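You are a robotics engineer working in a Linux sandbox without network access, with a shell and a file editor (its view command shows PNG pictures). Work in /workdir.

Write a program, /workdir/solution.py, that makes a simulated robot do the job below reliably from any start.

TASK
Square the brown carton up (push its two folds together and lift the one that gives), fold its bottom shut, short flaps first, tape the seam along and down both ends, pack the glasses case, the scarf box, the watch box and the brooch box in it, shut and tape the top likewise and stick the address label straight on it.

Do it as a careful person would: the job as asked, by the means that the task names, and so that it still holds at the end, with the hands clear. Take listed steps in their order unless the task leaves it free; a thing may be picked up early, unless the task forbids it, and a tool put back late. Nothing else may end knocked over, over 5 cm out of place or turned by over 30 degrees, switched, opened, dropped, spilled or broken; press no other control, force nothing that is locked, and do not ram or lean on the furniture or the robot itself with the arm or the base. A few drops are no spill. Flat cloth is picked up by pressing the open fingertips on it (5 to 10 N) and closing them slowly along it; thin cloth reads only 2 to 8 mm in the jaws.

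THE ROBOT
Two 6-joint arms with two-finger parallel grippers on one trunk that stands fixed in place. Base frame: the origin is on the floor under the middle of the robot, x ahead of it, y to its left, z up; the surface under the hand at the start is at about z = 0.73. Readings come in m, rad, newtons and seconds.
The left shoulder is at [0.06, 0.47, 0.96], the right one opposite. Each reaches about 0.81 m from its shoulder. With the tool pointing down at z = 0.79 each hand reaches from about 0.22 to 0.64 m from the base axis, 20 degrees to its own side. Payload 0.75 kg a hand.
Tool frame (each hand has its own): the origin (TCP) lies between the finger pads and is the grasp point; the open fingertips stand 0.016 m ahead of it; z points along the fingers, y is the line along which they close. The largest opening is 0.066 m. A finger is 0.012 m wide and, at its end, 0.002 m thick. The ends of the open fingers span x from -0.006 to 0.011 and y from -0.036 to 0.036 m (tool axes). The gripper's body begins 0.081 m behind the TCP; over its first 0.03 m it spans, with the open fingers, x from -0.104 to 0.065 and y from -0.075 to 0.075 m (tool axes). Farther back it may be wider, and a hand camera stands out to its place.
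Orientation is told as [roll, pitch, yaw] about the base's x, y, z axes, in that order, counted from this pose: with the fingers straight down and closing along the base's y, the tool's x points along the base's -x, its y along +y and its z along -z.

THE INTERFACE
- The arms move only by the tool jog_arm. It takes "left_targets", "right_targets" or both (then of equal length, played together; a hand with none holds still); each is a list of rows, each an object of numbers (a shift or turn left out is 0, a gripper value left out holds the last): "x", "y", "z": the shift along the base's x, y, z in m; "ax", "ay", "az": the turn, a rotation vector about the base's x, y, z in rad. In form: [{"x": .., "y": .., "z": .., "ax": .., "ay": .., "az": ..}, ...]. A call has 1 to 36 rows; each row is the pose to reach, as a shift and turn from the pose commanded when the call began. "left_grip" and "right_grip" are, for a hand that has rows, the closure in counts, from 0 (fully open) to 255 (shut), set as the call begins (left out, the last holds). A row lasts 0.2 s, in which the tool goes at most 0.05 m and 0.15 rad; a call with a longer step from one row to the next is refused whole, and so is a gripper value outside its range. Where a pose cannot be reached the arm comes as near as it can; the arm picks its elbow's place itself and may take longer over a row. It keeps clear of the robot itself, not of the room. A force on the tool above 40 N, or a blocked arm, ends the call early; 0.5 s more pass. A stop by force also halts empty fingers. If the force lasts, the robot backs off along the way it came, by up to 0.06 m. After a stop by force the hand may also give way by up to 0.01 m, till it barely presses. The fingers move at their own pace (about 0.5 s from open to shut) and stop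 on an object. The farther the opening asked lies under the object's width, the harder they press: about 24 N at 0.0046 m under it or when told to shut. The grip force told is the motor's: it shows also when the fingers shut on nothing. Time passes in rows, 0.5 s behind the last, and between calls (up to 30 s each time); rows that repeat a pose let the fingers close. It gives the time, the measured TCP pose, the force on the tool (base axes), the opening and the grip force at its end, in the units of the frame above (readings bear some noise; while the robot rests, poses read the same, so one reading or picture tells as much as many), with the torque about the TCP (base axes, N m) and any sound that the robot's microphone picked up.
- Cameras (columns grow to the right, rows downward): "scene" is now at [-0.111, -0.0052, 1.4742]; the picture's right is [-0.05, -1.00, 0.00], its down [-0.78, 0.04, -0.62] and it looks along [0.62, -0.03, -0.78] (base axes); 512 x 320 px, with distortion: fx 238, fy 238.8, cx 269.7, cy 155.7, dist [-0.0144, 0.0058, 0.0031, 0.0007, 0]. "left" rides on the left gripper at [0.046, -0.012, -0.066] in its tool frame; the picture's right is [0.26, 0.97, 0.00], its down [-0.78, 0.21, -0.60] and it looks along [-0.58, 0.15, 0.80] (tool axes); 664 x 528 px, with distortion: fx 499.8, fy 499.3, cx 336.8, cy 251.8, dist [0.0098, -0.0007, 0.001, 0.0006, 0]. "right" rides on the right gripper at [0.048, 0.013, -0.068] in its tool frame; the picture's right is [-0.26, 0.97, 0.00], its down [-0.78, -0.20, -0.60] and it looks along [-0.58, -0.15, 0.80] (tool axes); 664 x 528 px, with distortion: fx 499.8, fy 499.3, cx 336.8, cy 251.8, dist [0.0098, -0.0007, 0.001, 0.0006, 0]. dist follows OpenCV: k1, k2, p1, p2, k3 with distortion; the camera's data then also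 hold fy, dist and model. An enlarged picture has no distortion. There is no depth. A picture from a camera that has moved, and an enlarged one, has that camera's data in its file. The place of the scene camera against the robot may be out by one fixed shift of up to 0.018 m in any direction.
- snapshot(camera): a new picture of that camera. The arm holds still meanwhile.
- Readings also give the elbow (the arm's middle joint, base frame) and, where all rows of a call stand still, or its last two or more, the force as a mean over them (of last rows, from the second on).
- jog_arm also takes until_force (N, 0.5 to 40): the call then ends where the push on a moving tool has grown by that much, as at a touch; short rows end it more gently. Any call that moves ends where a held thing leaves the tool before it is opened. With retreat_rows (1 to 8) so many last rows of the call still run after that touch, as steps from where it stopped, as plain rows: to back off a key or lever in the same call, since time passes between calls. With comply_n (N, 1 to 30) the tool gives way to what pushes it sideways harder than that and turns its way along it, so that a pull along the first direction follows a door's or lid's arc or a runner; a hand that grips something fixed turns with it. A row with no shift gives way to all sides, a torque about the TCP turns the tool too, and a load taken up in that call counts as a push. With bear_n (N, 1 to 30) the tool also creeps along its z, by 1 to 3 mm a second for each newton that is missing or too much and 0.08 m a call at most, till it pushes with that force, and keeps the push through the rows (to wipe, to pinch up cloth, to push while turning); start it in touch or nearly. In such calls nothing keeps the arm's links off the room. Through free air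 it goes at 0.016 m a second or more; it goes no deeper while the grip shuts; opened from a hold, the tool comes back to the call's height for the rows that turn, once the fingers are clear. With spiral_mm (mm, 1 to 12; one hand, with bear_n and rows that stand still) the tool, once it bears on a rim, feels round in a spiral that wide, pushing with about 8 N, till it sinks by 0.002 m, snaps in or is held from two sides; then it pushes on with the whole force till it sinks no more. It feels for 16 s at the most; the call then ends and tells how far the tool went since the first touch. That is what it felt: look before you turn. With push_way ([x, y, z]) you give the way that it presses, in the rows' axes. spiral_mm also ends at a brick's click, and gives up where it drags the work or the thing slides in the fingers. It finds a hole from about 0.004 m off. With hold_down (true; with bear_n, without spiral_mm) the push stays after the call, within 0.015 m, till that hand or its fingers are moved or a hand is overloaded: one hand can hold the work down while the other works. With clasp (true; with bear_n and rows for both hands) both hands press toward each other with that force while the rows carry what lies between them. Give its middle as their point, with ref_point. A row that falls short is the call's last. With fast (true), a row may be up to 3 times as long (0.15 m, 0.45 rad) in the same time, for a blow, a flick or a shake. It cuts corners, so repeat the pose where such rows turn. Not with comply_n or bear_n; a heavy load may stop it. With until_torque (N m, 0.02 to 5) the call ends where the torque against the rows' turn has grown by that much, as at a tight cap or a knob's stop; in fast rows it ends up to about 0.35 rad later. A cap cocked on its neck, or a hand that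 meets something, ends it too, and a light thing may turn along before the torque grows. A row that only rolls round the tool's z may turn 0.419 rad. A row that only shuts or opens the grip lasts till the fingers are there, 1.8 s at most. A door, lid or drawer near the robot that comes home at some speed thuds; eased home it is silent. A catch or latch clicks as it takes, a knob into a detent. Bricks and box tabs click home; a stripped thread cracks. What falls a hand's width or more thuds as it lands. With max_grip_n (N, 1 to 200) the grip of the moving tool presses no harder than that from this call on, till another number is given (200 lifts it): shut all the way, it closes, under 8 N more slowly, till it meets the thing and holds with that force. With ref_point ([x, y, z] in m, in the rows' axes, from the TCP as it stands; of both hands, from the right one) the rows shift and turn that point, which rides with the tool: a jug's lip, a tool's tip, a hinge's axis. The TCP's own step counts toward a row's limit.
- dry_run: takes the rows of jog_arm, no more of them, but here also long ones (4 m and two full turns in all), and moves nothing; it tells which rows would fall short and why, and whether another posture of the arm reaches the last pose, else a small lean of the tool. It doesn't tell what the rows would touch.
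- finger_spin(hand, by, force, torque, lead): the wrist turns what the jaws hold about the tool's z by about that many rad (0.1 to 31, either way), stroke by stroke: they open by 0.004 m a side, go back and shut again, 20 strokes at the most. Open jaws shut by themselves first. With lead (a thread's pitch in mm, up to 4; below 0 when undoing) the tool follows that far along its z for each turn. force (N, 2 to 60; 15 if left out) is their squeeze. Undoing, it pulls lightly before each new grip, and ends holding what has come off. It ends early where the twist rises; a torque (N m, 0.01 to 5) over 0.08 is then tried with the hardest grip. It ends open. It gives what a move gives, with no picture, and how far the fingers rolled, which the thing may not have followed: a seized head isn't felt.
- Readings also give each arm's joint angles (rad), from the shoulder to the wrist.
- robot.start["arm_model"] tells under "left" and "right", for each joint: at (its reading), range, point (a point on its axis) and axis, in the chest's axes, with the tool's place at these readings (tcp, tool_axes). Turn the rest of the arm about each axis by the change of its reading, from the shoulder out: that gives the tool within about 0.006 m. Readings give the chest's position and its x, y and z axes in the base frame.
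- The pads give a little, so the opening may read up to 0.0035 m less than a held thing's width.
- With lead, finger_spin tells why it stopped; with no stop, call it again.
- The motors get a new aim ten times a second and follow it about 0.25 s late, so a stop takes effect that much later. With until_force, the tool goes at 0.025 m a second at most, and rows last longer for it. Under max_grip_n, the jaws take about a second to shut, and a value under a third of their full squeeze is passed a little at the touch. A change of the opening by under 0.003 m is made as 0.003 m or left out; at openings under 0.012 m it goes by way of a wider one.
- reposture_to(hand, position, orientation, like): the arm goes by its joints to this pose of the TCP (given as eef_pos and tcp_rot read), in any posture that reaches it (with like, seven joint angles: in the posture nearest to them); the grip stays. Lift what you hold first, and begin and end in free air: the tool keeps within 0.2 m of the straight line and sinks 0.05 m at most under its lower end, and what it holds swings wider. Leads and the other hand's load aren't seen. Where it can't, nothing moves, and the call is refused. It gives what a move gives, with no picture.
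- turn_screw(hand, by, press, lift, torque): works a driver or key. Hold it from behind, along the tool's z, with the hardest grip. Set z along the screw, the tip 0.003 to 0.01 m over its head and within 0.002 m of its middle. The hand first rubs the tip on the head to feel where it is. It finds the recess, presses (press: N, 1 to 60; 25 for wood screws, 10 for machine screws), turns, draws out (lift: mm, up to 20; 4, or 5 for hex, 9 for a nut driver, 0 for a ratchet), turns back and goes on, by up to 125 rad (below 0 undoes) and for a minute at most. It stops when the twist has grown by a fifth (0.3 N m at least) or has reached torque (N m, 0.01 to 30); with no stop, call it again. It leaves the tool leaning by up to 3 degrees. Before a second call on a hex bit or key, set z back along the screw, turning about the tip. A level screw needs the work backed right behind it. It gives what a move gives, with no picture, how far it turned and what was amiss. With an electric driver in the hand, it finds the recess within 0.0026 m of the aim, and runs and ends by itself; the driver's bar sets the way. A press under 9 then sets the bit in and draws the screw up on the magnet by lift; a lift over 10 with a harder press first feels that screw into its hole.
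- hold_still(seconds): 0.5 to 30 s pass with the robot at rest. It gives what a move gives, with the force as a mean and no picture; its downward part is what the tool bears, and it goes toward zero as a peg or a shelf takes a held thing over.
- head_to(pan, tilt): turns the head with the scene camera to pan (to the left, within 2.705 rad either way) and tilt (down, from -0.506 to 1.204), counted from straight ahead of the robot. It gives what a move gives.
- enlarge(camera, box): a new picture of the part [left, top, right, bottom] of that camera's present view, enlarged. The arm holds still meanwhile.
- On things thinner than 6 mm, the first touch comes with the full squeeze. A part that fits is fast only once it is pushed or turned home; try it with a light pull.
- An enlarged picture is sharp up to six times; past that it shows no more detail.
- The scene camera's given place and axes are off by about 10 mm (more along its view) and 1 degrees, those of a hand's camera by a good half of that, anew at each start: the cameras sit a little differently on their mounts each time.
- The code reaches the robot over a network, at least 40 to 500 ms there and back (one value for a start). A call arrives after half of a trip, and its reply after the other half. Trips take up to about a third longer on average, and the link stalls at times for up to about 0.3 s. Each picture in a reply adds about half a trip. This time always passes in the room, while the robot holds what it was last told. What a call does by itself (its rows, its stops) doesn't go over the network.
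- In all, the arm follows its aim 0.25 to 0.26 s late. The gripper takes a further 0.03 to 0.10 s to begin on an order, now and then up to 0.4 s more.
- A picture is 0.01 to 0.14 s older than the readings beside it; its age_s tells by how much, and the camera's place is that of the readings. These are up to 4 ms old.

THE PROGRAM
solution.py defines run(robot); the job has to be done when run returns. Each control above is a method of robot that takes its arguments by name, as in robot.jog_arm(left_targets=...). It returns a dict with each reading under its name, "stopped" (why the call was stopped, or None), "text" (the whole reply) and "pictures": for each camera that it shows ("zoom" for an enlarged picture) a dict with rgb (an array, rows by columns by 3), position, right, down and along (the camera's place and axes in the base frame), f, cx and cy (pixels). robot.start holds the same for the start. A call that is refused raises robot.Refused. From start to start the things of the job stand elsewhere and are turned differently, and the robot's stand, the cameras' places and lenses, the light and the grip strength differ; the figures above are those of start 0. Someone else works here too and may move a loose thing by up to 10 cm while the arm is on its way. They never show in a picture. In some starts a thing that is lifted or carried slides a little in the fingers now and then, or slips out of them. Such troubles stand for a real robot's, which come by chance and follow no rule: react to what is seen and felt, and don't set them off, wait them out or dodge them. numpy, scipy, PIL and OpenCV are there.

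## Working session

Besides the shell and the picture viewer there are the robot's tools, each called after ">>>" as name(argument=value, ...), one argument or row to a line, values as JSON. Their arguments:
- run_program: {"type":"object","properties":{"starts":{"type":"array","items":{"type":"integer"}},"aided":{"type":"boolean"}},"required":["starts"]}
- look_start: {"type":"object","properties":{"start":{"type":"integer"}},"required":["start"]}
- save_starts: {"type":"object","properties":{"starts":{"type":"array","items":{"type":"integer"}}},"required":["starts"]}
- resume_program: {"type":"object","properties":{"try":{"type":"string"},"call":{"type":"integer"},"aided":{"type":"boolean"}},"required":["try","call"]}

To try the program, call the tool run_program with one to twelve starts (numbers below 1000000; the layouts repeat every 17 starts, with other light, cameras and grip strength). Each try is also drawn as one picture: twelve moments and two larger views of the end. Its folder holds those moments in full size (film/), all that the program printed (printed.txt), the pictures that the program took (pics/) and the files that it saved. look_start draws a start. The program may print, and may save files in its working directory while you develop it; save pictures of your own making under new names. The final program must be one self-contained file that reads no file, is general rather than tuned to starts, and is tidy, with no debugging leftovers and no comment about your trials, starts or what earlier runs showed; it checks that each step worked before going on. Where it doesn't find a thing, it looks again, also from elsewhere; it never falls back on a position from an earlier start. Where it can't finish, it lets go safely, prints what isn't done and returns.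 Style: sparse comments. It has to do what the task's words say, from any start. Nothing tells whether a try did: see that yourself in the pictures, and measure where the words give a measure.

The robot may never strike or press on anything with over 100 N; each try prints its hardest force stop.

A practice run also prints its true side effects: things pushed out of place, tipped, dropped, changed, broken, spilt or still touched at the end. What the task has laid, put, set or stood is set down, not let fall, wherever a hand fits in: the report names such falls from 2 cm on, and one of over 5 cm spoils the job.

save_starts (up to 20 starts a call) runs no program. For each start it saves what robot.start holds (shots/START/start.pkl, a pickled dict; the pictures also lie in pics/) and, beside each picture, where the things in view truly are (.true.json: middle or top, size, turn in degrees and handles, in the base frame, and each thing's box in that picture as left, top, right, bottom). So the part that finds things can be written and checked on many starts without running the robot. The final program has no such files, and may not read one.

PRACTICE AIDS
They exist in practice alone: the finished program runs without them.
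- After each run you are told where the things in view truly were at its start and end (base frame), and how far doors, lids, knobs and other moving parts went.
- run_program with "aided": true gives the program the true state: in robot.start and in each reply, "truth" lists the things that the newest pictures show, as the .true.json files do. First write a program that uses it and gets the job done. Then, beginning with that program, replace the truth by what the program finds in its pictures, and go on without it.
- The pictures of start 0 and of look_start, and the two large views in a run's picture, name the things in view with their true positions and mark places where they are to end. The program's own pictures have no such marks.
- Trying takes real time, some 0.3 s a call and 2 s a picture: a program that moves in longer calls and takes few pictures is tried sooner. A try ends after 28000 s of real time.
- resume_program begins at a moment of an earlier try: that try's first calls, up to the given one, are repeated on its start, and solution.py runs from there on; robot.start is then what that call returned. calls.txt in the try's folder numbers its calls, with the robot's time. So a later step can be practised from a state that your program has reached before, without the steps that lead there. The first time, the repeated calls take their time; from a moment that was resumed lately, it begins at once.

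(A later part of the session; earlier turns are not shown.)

>>> resume_program(
  try="117_start55",
  call=258,
  aided=true,
)

```text
start 55: the program ran to its end; ended at 886 s after 247 calls; force stops 0; side effects: carton back bottom is still touched; tape gun is still touched; picture: runs/118_start55/film.png
truly, at the start (base frame, m): brown carton middle [0.379, -0.094, 0.732], turned -95.0 degrees; glasses case middle [0.4, 0.134, 0.748], turned -91.0 degrees; brown carton inside top [0.335, -0.09, 0.818], turned -95.0 degrees; scarf box middle [0.497, 0.223, 0.745], turned 97.0 degrees; watch box middle [0.313, 0.092, 0.75], turned -47.0 degrees; brooch box middle [0.367, 0.29, 0.744], turned 105.0 degrees; address label middle [0.609, 0.095, 0.805], turned -60.0 degrees; brown carton left wall middle [0.382, -0.059, 0.739], turned to 2.0 degrees (shut 90.0, open 0.0); brown carton left bottom flap middle [0.293, -0.051, 0.739], turned to 0.0 degrees (shut 90.0, open 0.0); brown carton front bottom flap middle [0.286, -0.085, 0.732], turned to 0.0 degrees (shut 90.0, open 0.0); brown carton left top flap middle [0.472, -0.068, 0.739], turned to 0.0 degrees (shut 90.0, open 0.0); brown carton front top flap middle [0.472, -0.103, 0.732], turned to 0.0 degrees (shut 90.0, open 0.0); brown carton back wall middle [0.363, -0.264, 0.742], turned to 178.0 degrees (shut 90.0, open 0.0); brown carton back bottom flap middle [0.269, -0.255, 0.742], turned to 0.0 degrees (shut 90.0, open 0.0); brown carton back top flap middle [0.456, -0.272, 0.742], turned to 0.0 degrees (shut 90.0, open 0.0); phone bridge middle [0.517, 0.345, 0.747], turned -90.0 degrees
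truly, at the end (base frame, m): brown carton middle [0.377, -0.25, 0.866], turned -22.0 degrees; glasses case middle [0.4, 0.134, 0.748], turned -91.0 degrees; brown carton inside top [0.411, -0.17, 0.911], turned -22.0 degrees; scarf box middle [0.497, 0.223, 0.745], turned 97.0 degrees; watch box middle [0.313, 0.092, 0.75], turned -47.0 degrees; brooch box middle [0.367, 0.29, 0.744], turned 105.0 degrees; address label middle [0.609, 0.095, 0.805], turned -60.0 degrees; brown carton back bottom flap middle [0.431, -0.131, 0.917], turned to 90.3 degrees (shut 90.0, open 0.0); brown carton back wall middle [0.448, -0.091, 0.866], turned to 91.5 degrees (shut 90.0, open 0.0); red tape gun middle [0.203, -0.066, 1.108], turned -32.0 degrees; brown carton left bottom flap middle [0.34, -0.142, 0.913], turned to 90.2 degrees (shut 90.0, open 0.0); brown carton front bottom flap middle [0.394, -0.21, 0.918], turned to 89.4 degrees (shut 90.0, open 0.0); brown carton left wall middle [0.3, -0.124, 0.866], turned to 88.5 degrees (shut 90.0, open 0.0); brown carton back top flap middle [0.448, -0.092, 0.773], turned to 1.2 degrees (shut 90.0, open 0.0); brown carton left top flap middle [0.3, -0.124, 0.777], turned to 0.0 degrees (shut 90.0, open 0.0); brown carton front top flap middle [0.378, -0.25, 0.773], turned to 0.3 degrees (shut 90.0, open 0.0)
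truly, parts that move: brown carton left wall turns from 90 (shut) to 0 (open) degrees: 2 at the start, 2 to 135 on the way, 88.5 at the end; brown carton left bottom flap turns from 90 (shut) to 0 (open) degrees: 0 at the start, 0 to 146.3 on the way, 90.2 at the end; brown carton front bottom flap turns from 90 (shut) to 0 (open) degrees: 0 at the start, -1.1 to 90.3 on the way, 89.4 at the end; brown carton left top flap turns from 90 (shut) to 0 (open) degrees: 0 at the start, 0 to 0 on the way, 0 at the end; brown carton front top flap turns from 90 (shut) to 0 (open) degrees: 0 at the start, 0 to 4.3 on the way, 0.3 at the end; brown carton back wall turns from 90 (shut) to 0 (open) degrees: 178 at the start, 45 to 178 on the way, 91.5 at the end; brown carton back bottom flap turns from 90 (shut) to 0 (open) degrees: 0 at the start, -1.5 to 90.3 on the way, 90.3 at the end; brown carton back top flap turns from 90 (shut) to 0 (open) degrees: 0 at the start, -2.6 to 1.2 on the way, 1.2 at the end
```

```bash
cd /workdir; grep -E "VARIANT|wall w|pre w.*\[-15|      q|failed" runs/118_start55/log.txt | sed 's/.*\(wall\|pre\) w/\1 w/; s/ box.*//' | cut -c1-150
```

```text
   r 1.3/3.7VARIANT 20 0.15 3.1 grip 20.9
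pre w18.9 n [-157    1   -9] rock -1.2 TRUE [-155   -2   -4] err [ 5 -0 -3] axis [-1  4]
wall w19.0 n [-136    3  -10] rock -1.3 TRUE [-136   -3   -8] err [ 7 -1 -4] axis [-3  2]
      q [ 1.832  0.278  1.944 -1.516  1.311  0.856] F [-6.4  6.8 -5.6] lag [11.  1.  4.]
wall w19.0 n [-136    2  -18] rock -1.2 TRUE [-137   -4  -17] err [ 7 -2 -4] axis [-3  2]
      q [ 1.83   0.286  1.952 -1.517  1.308  0.884] F [-3.5  1.8 -1.5] lag [12.  2.  2.]
wall w19.0 n [-136    1  -27] rock 2.9 TRUE [-139  -27  -39] err [16 -9 -8] axis [-14  -3]
      q [ 1.802  0.272  1.977 -1.493  1.255  0.931] F [-5.5  6.1 -6.2] lag [12.  2.  4.]
wall w19.0 n [-136    0  -34] rock 2.8 TRUE [-139  -27  -45] err [16 -9 -7] axis [-14  -3]
      q [ 1.8    0.286  1.982 -1.498  1.255  0.955] F [-3.3  1.8 -1.7] lag [11.  2.  2.]
wall w19.0 n [-136    2  -57] rock 2.8 TRUE [-139  -26  -68] err [ 17 -10  -7] axis [-14  -4]
      q [ 1.8    0.333  2.006 -1.53   1.248  1.039] F [-5.5  2.1 -1.6] lag [11.  2. -0.]
pre w19.2 n [-153    4   14] rock 2.1 TRUE [-160   -0   17] err [ 3 -0 -2] axis [-1 -1]
VARIANT 20 0.15 2.2 grip 20.7
pre w19.2 n [-158    2  -10] rock -1.9 TRUE [-165   -1  -11] err [ 5 -0 -2] axis [-1  4]
wall w19.3 n [-136    2  -10] rock -2.1 TRUE [-136   -1  -11] err [ 5 -0 -2] axis [-1  4]
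      q [ 1.832  0.295  1.942 -1.505  1.317  0.856] F [-4.4  6.4 -6.1] lag [8. 1. 2.]
wall w19.3 n [-136    2  -18] rock -2.1 TRUE [-135   -1  -18] err [ 5 -0 -2] axis [-1  4]
      q [ 1.832  0.307  1.951 -1.51   1.313  0.884] F [-3.7  1.7 -1.8] lag [9. 1. 1.]
wall w19.3 n [-136    2  -25] rock -2.0 TRUE [-136   -0  -28] err [ 6 -0 -2] axis [-1  3]
      q [ 1.832  0.321  1.959 -1.516  1.313  0.911] F [-3.9  2.3 -1.6] lag [ 8.  1. -0.]
wall w19.3 n [-136    3  -32] rock -1.9 TRUE [-136   -0  -36] err [ 6 -1 -3] axis [-1  3]
      q [ 1.832  0.339  1.964 -1.524  1.311  0.932] F [-3.3  1.5 -2.1] lag [ 9.  1. -0.]
wall w19.5 n [-136    1  -56] rock -1.9 TRUE [-135   -1  -59] err [ 6 -0 -2] axis [-2  3]
      q [ 1.83   0.393  1.978 -1.538  1.308  1.002] F [-3.3  1.8 -2.5] lag [ 8.  1. -1.]
pre w19.2 n [-153    0   13] rock 1.4 TRUE [-158   -4   16] err [ 3 -0 -2] axis [-2 -0]
VARIANT 20 0.0 3.1 grip 21.1
pre w19.2 n [-156    1  -10] rock -1.8 TRUE [-163   -2  -12] err [ 5 -0 -2] axis [-1 -4]
   r -1.8/3.6   give -5.0   r -1.7/3.6   give -5.0   r -1.6/3.6   give -3.5   r 4.5/3.7   give -5.0   r 4.5/3.7   give -5.0failed the roller does not 
pre w21.8 n [-150    5   14] rock -2.6 TRUE [-143    2   19] err [4 1 1] axis [-2 -2]
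VARIANT 20 0.3 3.1 grip 20.5
pre w21.8 n [-159    3  -11] rock -4.8 TRUE [-159    6   -5] err [4 1 1] axis [ 1 13]
wall w22.3 n [-136    1   -9] rock -6.0 TRUE [-136    4   -5] err [8 0 0] axis [-2  9]
      q [ 1.827  0.361  1.818 -1.411  1.353  0.625] F [-5.3  7.3 -6.6] lag [10.  1.  2.]
wall w22.3 n [-136    1  -15] rock -5.8 TRUE [-136    4  -11] err [9 0 0] axis [-2  8]
      q [ 1.827  0.368  1.83  -1.418  1.35   0.651] F [-4.9  3.3 -2.1] lag [11.  2. -1.]
wall w22.3 n [-136    0  -25] rock -6.0 TRUE [-136    1  -20] err [ 9 -0  0] axis [-3  8]
      q [ 1.827  0.386  1.839 -1.423  1.346  0.678] F [-4.5  2.9 -2.3] lag [11.  2.  1.]
wall w22.3 n [-136    0  -31] rock -5.9 TRUE [-136    1  -27] err [ 9 -0 -0] axis [-3  8]
      q [ 1.827  0.4    1.844 -1.428  1.343  0.695] F [-4.7  2.8 -1.6] lag [11.  2. -1.]
wall w22.3 n [-136    1  -56] rock -6.1 TRUE [-136    2  -52] err [ 9 -0 -0] axis [-3  8]
      q [ 1.827  0.456  1.856 -1.448  1.336  0.763] F [-3.9  1.9 -1.6] lag [12.  1. -0.]
pre w19.2 n [-151    3   15] rock 2.3 TRUE [-159   -3   18] err [ 1 -0 -2] axis [-0 -0]
VARIANT 12 0.15 3.1 grip 21.3
pre w19.2 n [-158    3   -9] rock -1.4 TRUE [-166   -0  -14] err [ 5  0 -3] axis [0 4]
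wall w19.3 n [-136   -1  -10] rock -1.7 TRUE [-136   -5  -14] err [ 5 -0 -3] axis [-1  4]
      q [ 1.872  0.4    1.954 -1.572  1.402  0.894] F [-4.9  5.9 -6.9] lag [11.  2.  2.]
wall w19.3 n [-136   -1  -19] rock -2.0 TRUE [-135   -5  -20] err [ 6 -1 -2] axis [-1  3]
      q [ 1.872  0.407  1.97  -1.582  1.397  0.931] F [-3.1  0.5 -2. ] lag [11.  3. -0.]
wall w19.3 n [-136    0  -25] rock -1.8 TRUE [-136   -5  -30] err [ 6 -1 -3] axis [-1  3]
      q [ 1.872  0.429  1.97  -1.589  1.399  0.95 ] F [-3.8  1.2 -1.8] lag [11.  2. -1.]
wall w19.3 n [-136    1  -32] rock -1.6 TRUE [-136   -4  -39] err [ 6 -1 -3] axis [-1  3]
      q [ 1.87   0.45   1.971 -1.594  1.4    0.973] F [-3.5  0.5 -1.4] lag [11.  2. -1.]
wall w19.3 n [-136    0  -57] rock -1.6 TRUE [-136   -4  -62] err [ 6 -1 -3] axis [-1  3]
      q [ 1.869  0.51   1.971 -1.601  1.399  1.039] F [-4.8  2.4 -2. ] lag [12.  1. -1.]
```

```bash
cd /workdir && ls && wc -l src/*.py && cat src/60_tape.py
```

```text
build.py
data
dev
pics
runs
shots
solution.py
src
src_091
src_115
start0
state
v
   215 src/10_geometry.py
   332 src/20_rig.py
   133 src/30_calibration.py
   136 src/40_seeing.py
   360 src/45_things.py
   460 src/50_carton.py
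   367 src/60_tape.py
   256 src/70_pack.py
    78 src/80_label.py
    88 src/90_job.py
  2425 total


# Taping

GUN_GRIP, GUN_TAIL, GUN_MIDDLE = vec((-0.2, 0.037, -0.0115), (-0.24, 0.037, 0), (-0.12, 0.05, 0))
GUN_WEIGHT, GUN_IN_HAND = 3.0, (ry(rad(-42)) @ DOWN @ rz(np.pi)).T @ rx(rad(-8.5))
GUN_EDGE = np.linspace((-0.17, 0.0465, 0.019), (-0.226, 0.0485, 0.019), 100)
GUN_BALLS = vec((0, 0, 0, 0.03), (-0.05, 0.02, 0, 0.03), (-0.106, 0.061, 0, 0.06), (-0.2, 0.037, 0, 0.022), (-0.28, 0.037, 0, 0.022))
UPRIGHT, STEEP = 86, 75
END, TOP, DEPTH = LONG / 2 + BOARD + ROLLER, BOARD + ROLLER, 0.058


def hold_gun(rig, origin, axes):
    rig.gun = origin, axes
    rig.load["right"] = [np.c_[origin + GUN_BALLS[:, :3] @ axes.T, GUN_BALLS[:, 3]]]
    rig.weight["right"] = GUN_WEIGHT, origin + axes @ GUN_MIDDLE


def slipped(hold, droop=0.0, aside=0.0, rock=0.0):
    """The gun's origin and axes in the hand after it has turned about the grip and slid."""
    origin, axes = hold
    turned = axes @ turn(vec(0, droop, rock))
    return origin + axes @ (GUN_GRIP + Z * aside) - turned @ GUN_GRIP, turned


def spot_rock(view, pose):
    """The handle rocks between the jaws. The hand's own camera sees its edge, and so by how much the nose is up."""
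    steps = cv2.Sobel(cv2.GaussianBlur(np.sqrt(view.rgb.astype(np.float32)), (0, 0), 1.5), cv2.CV_32F, 1, 0)
    rocks, sides = [a.ravel() for a in np.meshgrid(rad(np.arange(-10, 12, 0.25)), np.arange(-0.006, 0.006, 0.0001))]
    edges = (GUN_EDGE - GUN_GRIP) @ rz(-rocks) + sides[:, None, None] * Y
    worth = view.sample(pose[0] + edges @ (pose[1] @ GUN_IN_HAND).T, np.minimum(np.linalg.norm(steps, axis=2), 4)).mean(1)
    spot_rock.last = worth.max(), sides[worth.argmax()], view.pixel(pose[0] + edges[worth.argmax()] @ (pose[1] @ GUN_IN_HAND).T)  #dev
    return rocks[worth > worth.max() - 0.1].mean() if worth.max() > 2 else None


def gun_arc(gun, grip, angles, skew):
    """The hand on the gun's handle while this is raised about the nose, and then lifted off."""
    nose = gun.at(X * 0.005) * (1, 1, 0) + Z * TABLE
    points = [nose + turn(heading(gun.yaw + np.pi / 2) * rad(a)) @ (gun.at(grip) - nose) for a in angles]
    return [(p, rz(gun.yaw + rad(skew) + np.pi) @ DOWN) for p in points + [points[-1] + Z * 0.04]]


def gun_way(gun):
    return roomiest("right", [gun_arc(gun, GUN_GRIP, (0, 7, 15, 25, 35, 45), skew) for skew in (0, -4, 4, -8, 8)], 0.12)


def handy(gun):
    return not gun.flipped and min(slack("right", pose) for pose in gun_way(gun)) > -0.02


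def homeward(gun, home):
    """Ways to raise the gun by its tail until it hangs, and to lay it down at home. The leaning hand decides to which side."""
    options = []
    for pull, skew in itertools.product((0, 0.5, 1), (0, 180)):
        up = gun_arc(gun, GUN_TAIL, range(0, 76, 15), skew)
        up = [tip_at(p + (up[0][0] - p) * (pull, pull, 0) - Z * 0.004, R) for p, R in up]
        down = [tip_at(p - Z * 0.002, turn(heading(home.yaw - np.pi / 2) * rad(lean)) @ R) for (p, R), lean in
                zip(gun_arc(home, GUN_TAIL, range(0, 76, 15), skew + 180 * gun.flipped), (0, 0, 0, 10, 20, 32, 32))]
        options.append((up, down[::-1]))
    return max(options, key=lambda ways: min(0.15, *[slack("right", pose) for pose in ways[0] + ways[1]]))


def grasp_handle(rig, pose):
    rig.line("right", (pose[0] + Z * 0.035, pose[1]), speed=0.02)
    rig.settle("right")
    rig.line("right", pose, speed=0.01)
    if abs(rig.grip("right", 0, rest=6, max_grip_n=12) - 0.021) > 0.006:
        raise Failed("the jaws are not on the handle")


def bring_gun_home(rig, gun):
    up, down = homeward(gun, rig.home)
    grasp_handle(rig, up[0])
    rig.weight["right"] = GUN_WEIGHT, np.zeros(3)
    rig.line("right", *up[1:], speed=0.012)
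    rig.load["right"] = [vec((0, 0, 0.13, 0.08), (0, 0, 0.22, 0.05))]
    rig.note("hanging")
    rig.go("right", down[0], pace=0.5)
    rig.note("hanging")
    rig.load["right"], rig.weight["right"] = (), (GUN_WEIGHT / 2, np.zeros(3))
    rig.line("right", *down[1:], speed=0.01, rest=1)
    rig.weight["right"] = 0.0, np.zeros(3)
    rig.grip("right", 0.05, max_grip_n=200)
    rig.shift("right", Z * 0.08, speed=0.02)
    keep(rig, rig.home)


def fetch_gun(rig):
    """In a light grip the gun's nose stays down as the handle is raised, until the handle rests against the gripper's body."""
    def hover(gun):
        p, R = gun_way(gun)[0] if handy(gun) or not rig.home else homeward(gun, rig.home)[0][0]
        rig.go("right", (p + Z * 0.09, R), grip=0.055)

    def find(gun):
        return keep(rig, rig.search("tape gun", lambda view: spot_gun(rig, view, gun) or spot_flipped_gun(rig, view), gun.middle, 3.2, ["right"]))

    def take(way):
        grasp_handle(rig, way[0])
        rig.weight["right"] = GUN_WEIGHT / 2, np.zeros(3)
        rig.line("right", *way[1:-1], (way[-2][0] + Z * 0.008, way[-2][1]), speed=0.012)
        rig.grip("right", 0, rest=6, max_grip_n=200)
        hold_gun(rig, *slipped((GUN_IN_HAND @ -GUN_GRIP, GUN_IN_HAND), aside=0.009))
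        rig.line("right", way[-1], speed=0.02)
        if not holding(rig, "right"):
            raise Failed("the tape gun has left the hand")

    for _ in range(5):
        gun = approach(rig.things["tape gun"], hover, find)
        rig.home = rig.home or gun
        try:
            if handy(gun):
                return take(gun_way(gun))
            bring_gun_home(rig, gun)
        except Failed as trouble:
            print("Taking the tape gun again:", trouble)
            rig.gun = None
            rig.withdraw("right")
    raise Failed("the tape gun cannot be taken")


def put_gun_back(rig):
    """Sets the sunken nose down first and lays the handle down round it."""
    way = gun_way(keep(rig, rig.home))[::-1]
    rig.go("right", way[0], pace=0.6)
    rig.line("right", way[1], speed=0.01)
    rig.weight["right"] = 0.0, np.zeros(3)
    rig.line("right", *way[2:], speed=0.01, rest=1, max_grip_n=12)
    rig.grip("right", 0.05, max_grip_n=200)
    rig.load["right"], rig.gun = (), None
    rig.shift("right", Z * 0.08, speed=0.02)


def beside_seam(box, up=0.0, press=0.0):
    """The open left hand with both fingertips on the left flap, out of the gun's way."""
    way = unit(box.along * 0.3 - box.across)
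    point = box.at(-0.005, 0.062, BOARD + 0.004 + up)
    return pressing("left", tip_at(point, facing(slanted(way, 50), way)), -Z * press, point)


class Taping:
    """Rolls tape up the far end, along the seam and down the near end. The left hand holds the flaps until the tape does."""

    def __init__(self, rig, astride):
        self.rig, self.box, self.astride = rig, rig.things["carton"].near_yaw(0), astride
        self.aside, self.force, self.rock, self.lean = 0.0, 1.0, 0.0, 0.0

    def pose(self, along, up, pitch=STEEP, ahead=0.0, press=0.0):
        """The roller on the seam's line and the gun's nose down by pitch."""
        box = self.box
        push = (box.along * ahead - Z * press) * self.force
        gun = facing(self.lean * Z - box.across, box.along * np.cos(rad(pitch)) - Z * np.sin(rad(pitch)))
        origin, axes = slipped(self.rig.gun, rock=self.rock)
        point, R = box.at(along, self.aside, up), gun @ axes.T
        return pressing("right", (point - R @ origin, R), push, point)

    def roll(self, *steps, speed=0.006, **options):
        self.rig.line("right", *[self.pose(*s) for s in steps], speed=speed, swing=0.06, **options)

    def where(self):
        p, R = self.rig.pose("right")
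        return (p + R @ slipped(self.rig.gun, rock=self.rock)[0] - self.box.at(0, 0)) @ rz(self.box.yaw)

    def see_gun(self, spread):
        """Fits how the gun sits in the hand. Neither the tape on the carton nor the roll's card core tells anything."""
        def shape(x, parts=(GUN_ROLL, GUN_HANDLE, GUN_STRIP)):
            origin, axes = slipped(rig.gun, *x, self.rock)
            return [p + (origin + part @ axes.T) @ R.T for part in parts]

        rig, box = self.rig, self.box
        if not holding(rig, "right"):
            raise Failed("the tape gun has left the hand")
        p, R = rig.pose("right")
        view = rig.zoom(shape((0, 0))[0].mean(0), 3.6)
        strip = outline(view, [slab(box.middle, box.yaw, LONG + 0.012, 0.052, box.rim - 0.05, box.rim + BOARD)])
        found = evidence(rig, view, ["red", "tape"]) - strip * evidence(rig, view, ["tape"], [])
        for reach in (1, 3):
            x = fit([(view, found, shape)], np.zeros(2), vec(spread) * reach, stay=60)
            match, seen = edge_match(view, found * (1 - outline(view, shape(x, [GUN_CORE]))), shape(x, [GUN_ROLL]))
            print(f"   hold {np.degrees(x[0]):.1f} {x[1] * 1000:.1f} match {match:.2f} {seen:.2f}", end="")  #dev
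            if match > 0.72 and seen > 0.15 and abs(x).max() < 0.3:
                hold_gun(rig, *slipped(rig.gun, *x))
                return True
        return False

    def look(self):
        """The gun hides the carton's far end, so only a shift across the seam is believed."""
        with contextlib.suppress(Failed):
            box = find_box(self.rig, self.box)
            self.box = keep(self.rig, Box(box.at((self.box.middle - box.middle) @ box.along, 0), box.yaw, box.rim, box.flaps))
        self.see_gun((0.025, 0.0003))
        gshow(self)

    def see_rock(self):
        """Tells whether the gun has rocked since the last look."""
        before, seen = self.rock, spot_rock(self.rig.look("right"), self.rig.pose("right"))
        self.rock = before if seen is None else seen
        print(f"   r {np.degrees(self.rock):.1f}/{spot_rock.last[0]:.1f}", end="")  #dev
        return abs(self.rock - before) > rad(1.5)

    def arrive(self):
        for along in (0.12, 0.09, 0.06):
            self.rig.go("right", self.pose(along, 0.09), pace=0.6)
            self.see_rock()
            if self.see_gun((0.06, 0.007)):
                gshow(self, "arrived")
                return
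        raise Failed("the tape gun is not seen in the hand")

    def come_to(self, *steps):
        """Brings the roller through free air to a place just off the carton."""
        self.roll(*steps, speed=0.012, rest=1)
        self.see_rock()
        self.roll(steps[-1])
        self.rig.settle("right")
        gshow(self, "pre")

    def correct(self, error):
        """The roller is so far, in the carton's axes, from where it was thought to be."""
        origin, axes = self.rig.gun
        hold_gun(self.rig, origin + rz(self.box.yaw) @ error @ self.rig.pose("right")[1], axes)

    def bear(self, along, up, pitch, ahead, press):
        """Presses the roller on the carton, and learns from where it comes to rest how far it is from the hand."""
        out, sunk = unit((-ahead, 0, press)), 0.0
        for _ in range(10):
            self.roll((along, up, pitch, ahead, press), rest=1)
            rocked = self.see_rock()
            miss = np.clip((self.where() - (along, 0, up)) @ out, -0.005, 0.01)
            self.correct(-out * miss)
            sunk -= miss
            print(f"   give {miss * 1000:.1f}", end="")  #dev
            if sunk > 0.022:
                break
            if abs(miss) < 0.002 and not rocked:
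                return
            if rocked and ahead > 0:
                self.roll((along - 0.002, self.where()[2], pitch), (along - 0.002, up, pitch))
        raise Failed("the roller does not come to bear on the carton")

    def bear_on_line(self, along, up=TOP, pitch=STEEP, ahead=0, press=5):
        """The roller is eased and set right if it has run off the seam's line."""
        self.bear(along, up, pitch, ahead, press)
        self.look()
        if abs(self.where()[1] - self.aside) > 0.004:
            self.roll((along, up, pitch), (along - 0.003 * np.sign(ahead), up + 0.003 * np.sign(press), pitch), rest=1)
            self.rig.settle("right")
            self.roll((along, up, pitch))
            self.bear(along, up, pitch, ahead, press)
            gshow(self, "righted")

    def far_end(self):
        self.come_to((END + 0.018, 0.04, UPRIGHT), (END + 0.018, -DEPTH, UPRIGHT))
        self.bear_on_line(END, -DEPTH, UPRIGHT, -3.5, 0)
        self.bear(END, -0.032, UPRIGHT - 2, -3.5, 0)
        self.roll((END, -0.004, UPRIGHT - 4, -3.5), speed=0.005, rest=1)
        gshow(self, "up")
        self.roll((END + 0.004, 0.002), (END, TOP + 0.018), speed=0.01)

    def make_way(self):
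        rig, box = self.rig, self.box
        if self.astride:
            rig.line("left", on_seam(box, HOLD), on_seam(box, HOLD - 0.01, 0.02, 0.03), on_seam(box, HOLD - 0.03, 0.1, 0.05), speed=0.02)
        elif norm(rig.aim["left"][0] - beside_seam(box)[0]) < 0.1:
            rig.line("left", (rig.pose("left")[0] + Z * 0.03, rig.pose("left")[1]), speed=0.015)
        self.astride = False
        rig.go("left", beside_seam(box, 0.04), grip=FULL)
        rig.settle("left")
        rig.line("left", beside_seam(box), beside_seam(box, 0, 9), speed=0.01)

    def seam(self):
        """Tells whether it got to the end."""
        stops, rips = (0.105, 0.075, 0.03, -0.02, -0.075, -0.125), self.rig.rips
        self.come_to((stops[0], TOP + 0.018))
        for here, there in zip(stops, stops[1:]):
            self.bear_on_line(here)
            if self.astride and there < 0:
                if self.rig.rips == rips:
                    self.roll((here, TOP), (here, TOP + 0.08))
                    return False
                self.make_way()
            self.roll((there, TOP, STEEP, 0, 5))
        return True

    def near_end(self):
        """The jaws bear the push best if the gun lies as flat as the robot's platform allows, and leans against the gripper."""
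        pitch = 20 if self.box.rim > LOW_RIM else 33
        self.roll((-END + 0.004, TOP - 0.002, STEEP, 0, 2), (-END - 0.016, 0.014))
        self.rig.settle("right")
        self.look()
        mark(self.rig, "off")
        self.lean = 0.15
        self.come_to((-END - 0.022, 0.012, pitch), (-END - 0.022, -0.01, pitch))
        self.correct(X * 0.005)
        for depth in (0.01, 0.034, DEPTH):
            self.bear(-END, -depth, pitch, 3.1, 0)
            gshow(self, "wall")
        self.roll((-END - 0.015, -DEPTH + 0.005, pitch), (-END - 0.03, 0.02, pitch), (-END - 0.035, 0.06, 45), speed=0.012)

    def strip(self, far, top, near):
        self.rock, self.lean = 0.0, 0.0
        self.arrive()
        if far:
            self.far_end()
        if top and not self.seam():
            return
        if near and not top:
            self.come_to((0.05, 0.06), (-0.09, 0.06), (-0.09, TOP + 0.018))
            self.bear_on_line(-0.09)
        if near:
            self.near_end()
        else:
            self.rig.shift("right", Z * 0.08, speed=0.012)


def taped(view, middles, across):
    """Which of these spots on a wall show tape: it is redder or, where it shines, brighter than the card on either side."""
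    def colour(offsets):
        spots = vec([[m + Z * a + across * b for a in (-0.004, 0, 0.004) for b in offsets] for m in middles])
        return np.log(np.median(view.sample(spots), 1) + 4.0)

    strip = colour(np.linspace(-0.012, 0.012, 6))
    contrast = np.min([np.linalg.norm(strip - colour(s * vec(0.036, 0.04, 0.044)), axis=1) for s in (-1, 1)], 0)
    print("   cells", contrast.round(2))  #dev
    return contrast > 0.1


def seam_taped(rig, box):
    """Which stretches of the seam, from the near end on, show tape."""
    spots = [box.at(a, b, BOARD) for a in np.linspace(-0.108, 0.108, 10) for b in (-0.012, -0.006, 0.006, 0.012)]
    view = rig.zoom(box.at(-0.02, 0), 3.2)
    shares = view.sample(vec(spots).reshape(10, 4, 3), evidence(rig, view, ["tape"], ["carton", "table"])).mean(1)
    print("   cells", shares.round(1))  #dev
    return shares > 0.2


def end_taped(rig, box, end):
    """The far end is out of the scene camera's view, so the right hand goes and looks."""
    spots = [box.at(end * (LONG / 2 + BOARD), 0, -depth) for depth in (0.01, 0.03, 0.049)]
    if end < 0:
        view = rig.zoom(spots[1], 4)
    else:
        view = rig.peer("right", spots[1], [box.at(*at) for at in ((0.21, 0, 0.12), (0.19, -0.03, 0.14), (0.19, -0.08, 0.13),
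                                                                    (0.19, -0.12, 0.1), (0.17, -0.1, 0.12), (0.16, -0.07, 0.14))])
    if view: rig.walls = getattr(rig, "walls", []) + [view.sample(plane(box.at(end * (LONG / 2 + BOARD), .07, .015), -Z * .0005, -box.across * .0005, 200, 280))]; cv2.imwrite("walls.png", np.hstack(rig.walls)[..., ::-1])  #dev
    return taped(view, spots, box.across) if view else np.ones(3, bool)


def tape_seam(rig, astride):
    """Lays a strip, and more tape wherever a bare spot shows."""
    taping, far, top, near = Taping(rig, astride), *np.zeros((3, 3), bool)
    for taping.aside, taping.force in ((0.002, 1), (0.004, 1.15), (-0.004, 1.2), (0.008, 1.25)):
        if not taping.astride:
            taping.make_way()
        fetch_gun(rig)
        taping.box = find_box(rig, taping.box)
        mark(rig, "gun")
        taping.strip(not far.all(), not top.all(), not near.all())
        put_gun_back(rig)
        box = taping.box = find_box(rig, taping.box)
        far = far if far.all() else end_taped(rig, box, 1)
        top, near = seam_taped(rig, box) & (not taping.astride), end_taped(rig, box, -1)
        if far.all() and top.all() and near.all():
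            break
    if not (far[:2].all() and top.all() and near[:2].all()):
        raise Failed("the tape does not cover the seam and both ends")
    rig.line("left", beside_seam(box), beside_seam(box, 0.05))
    rig.home = None
```

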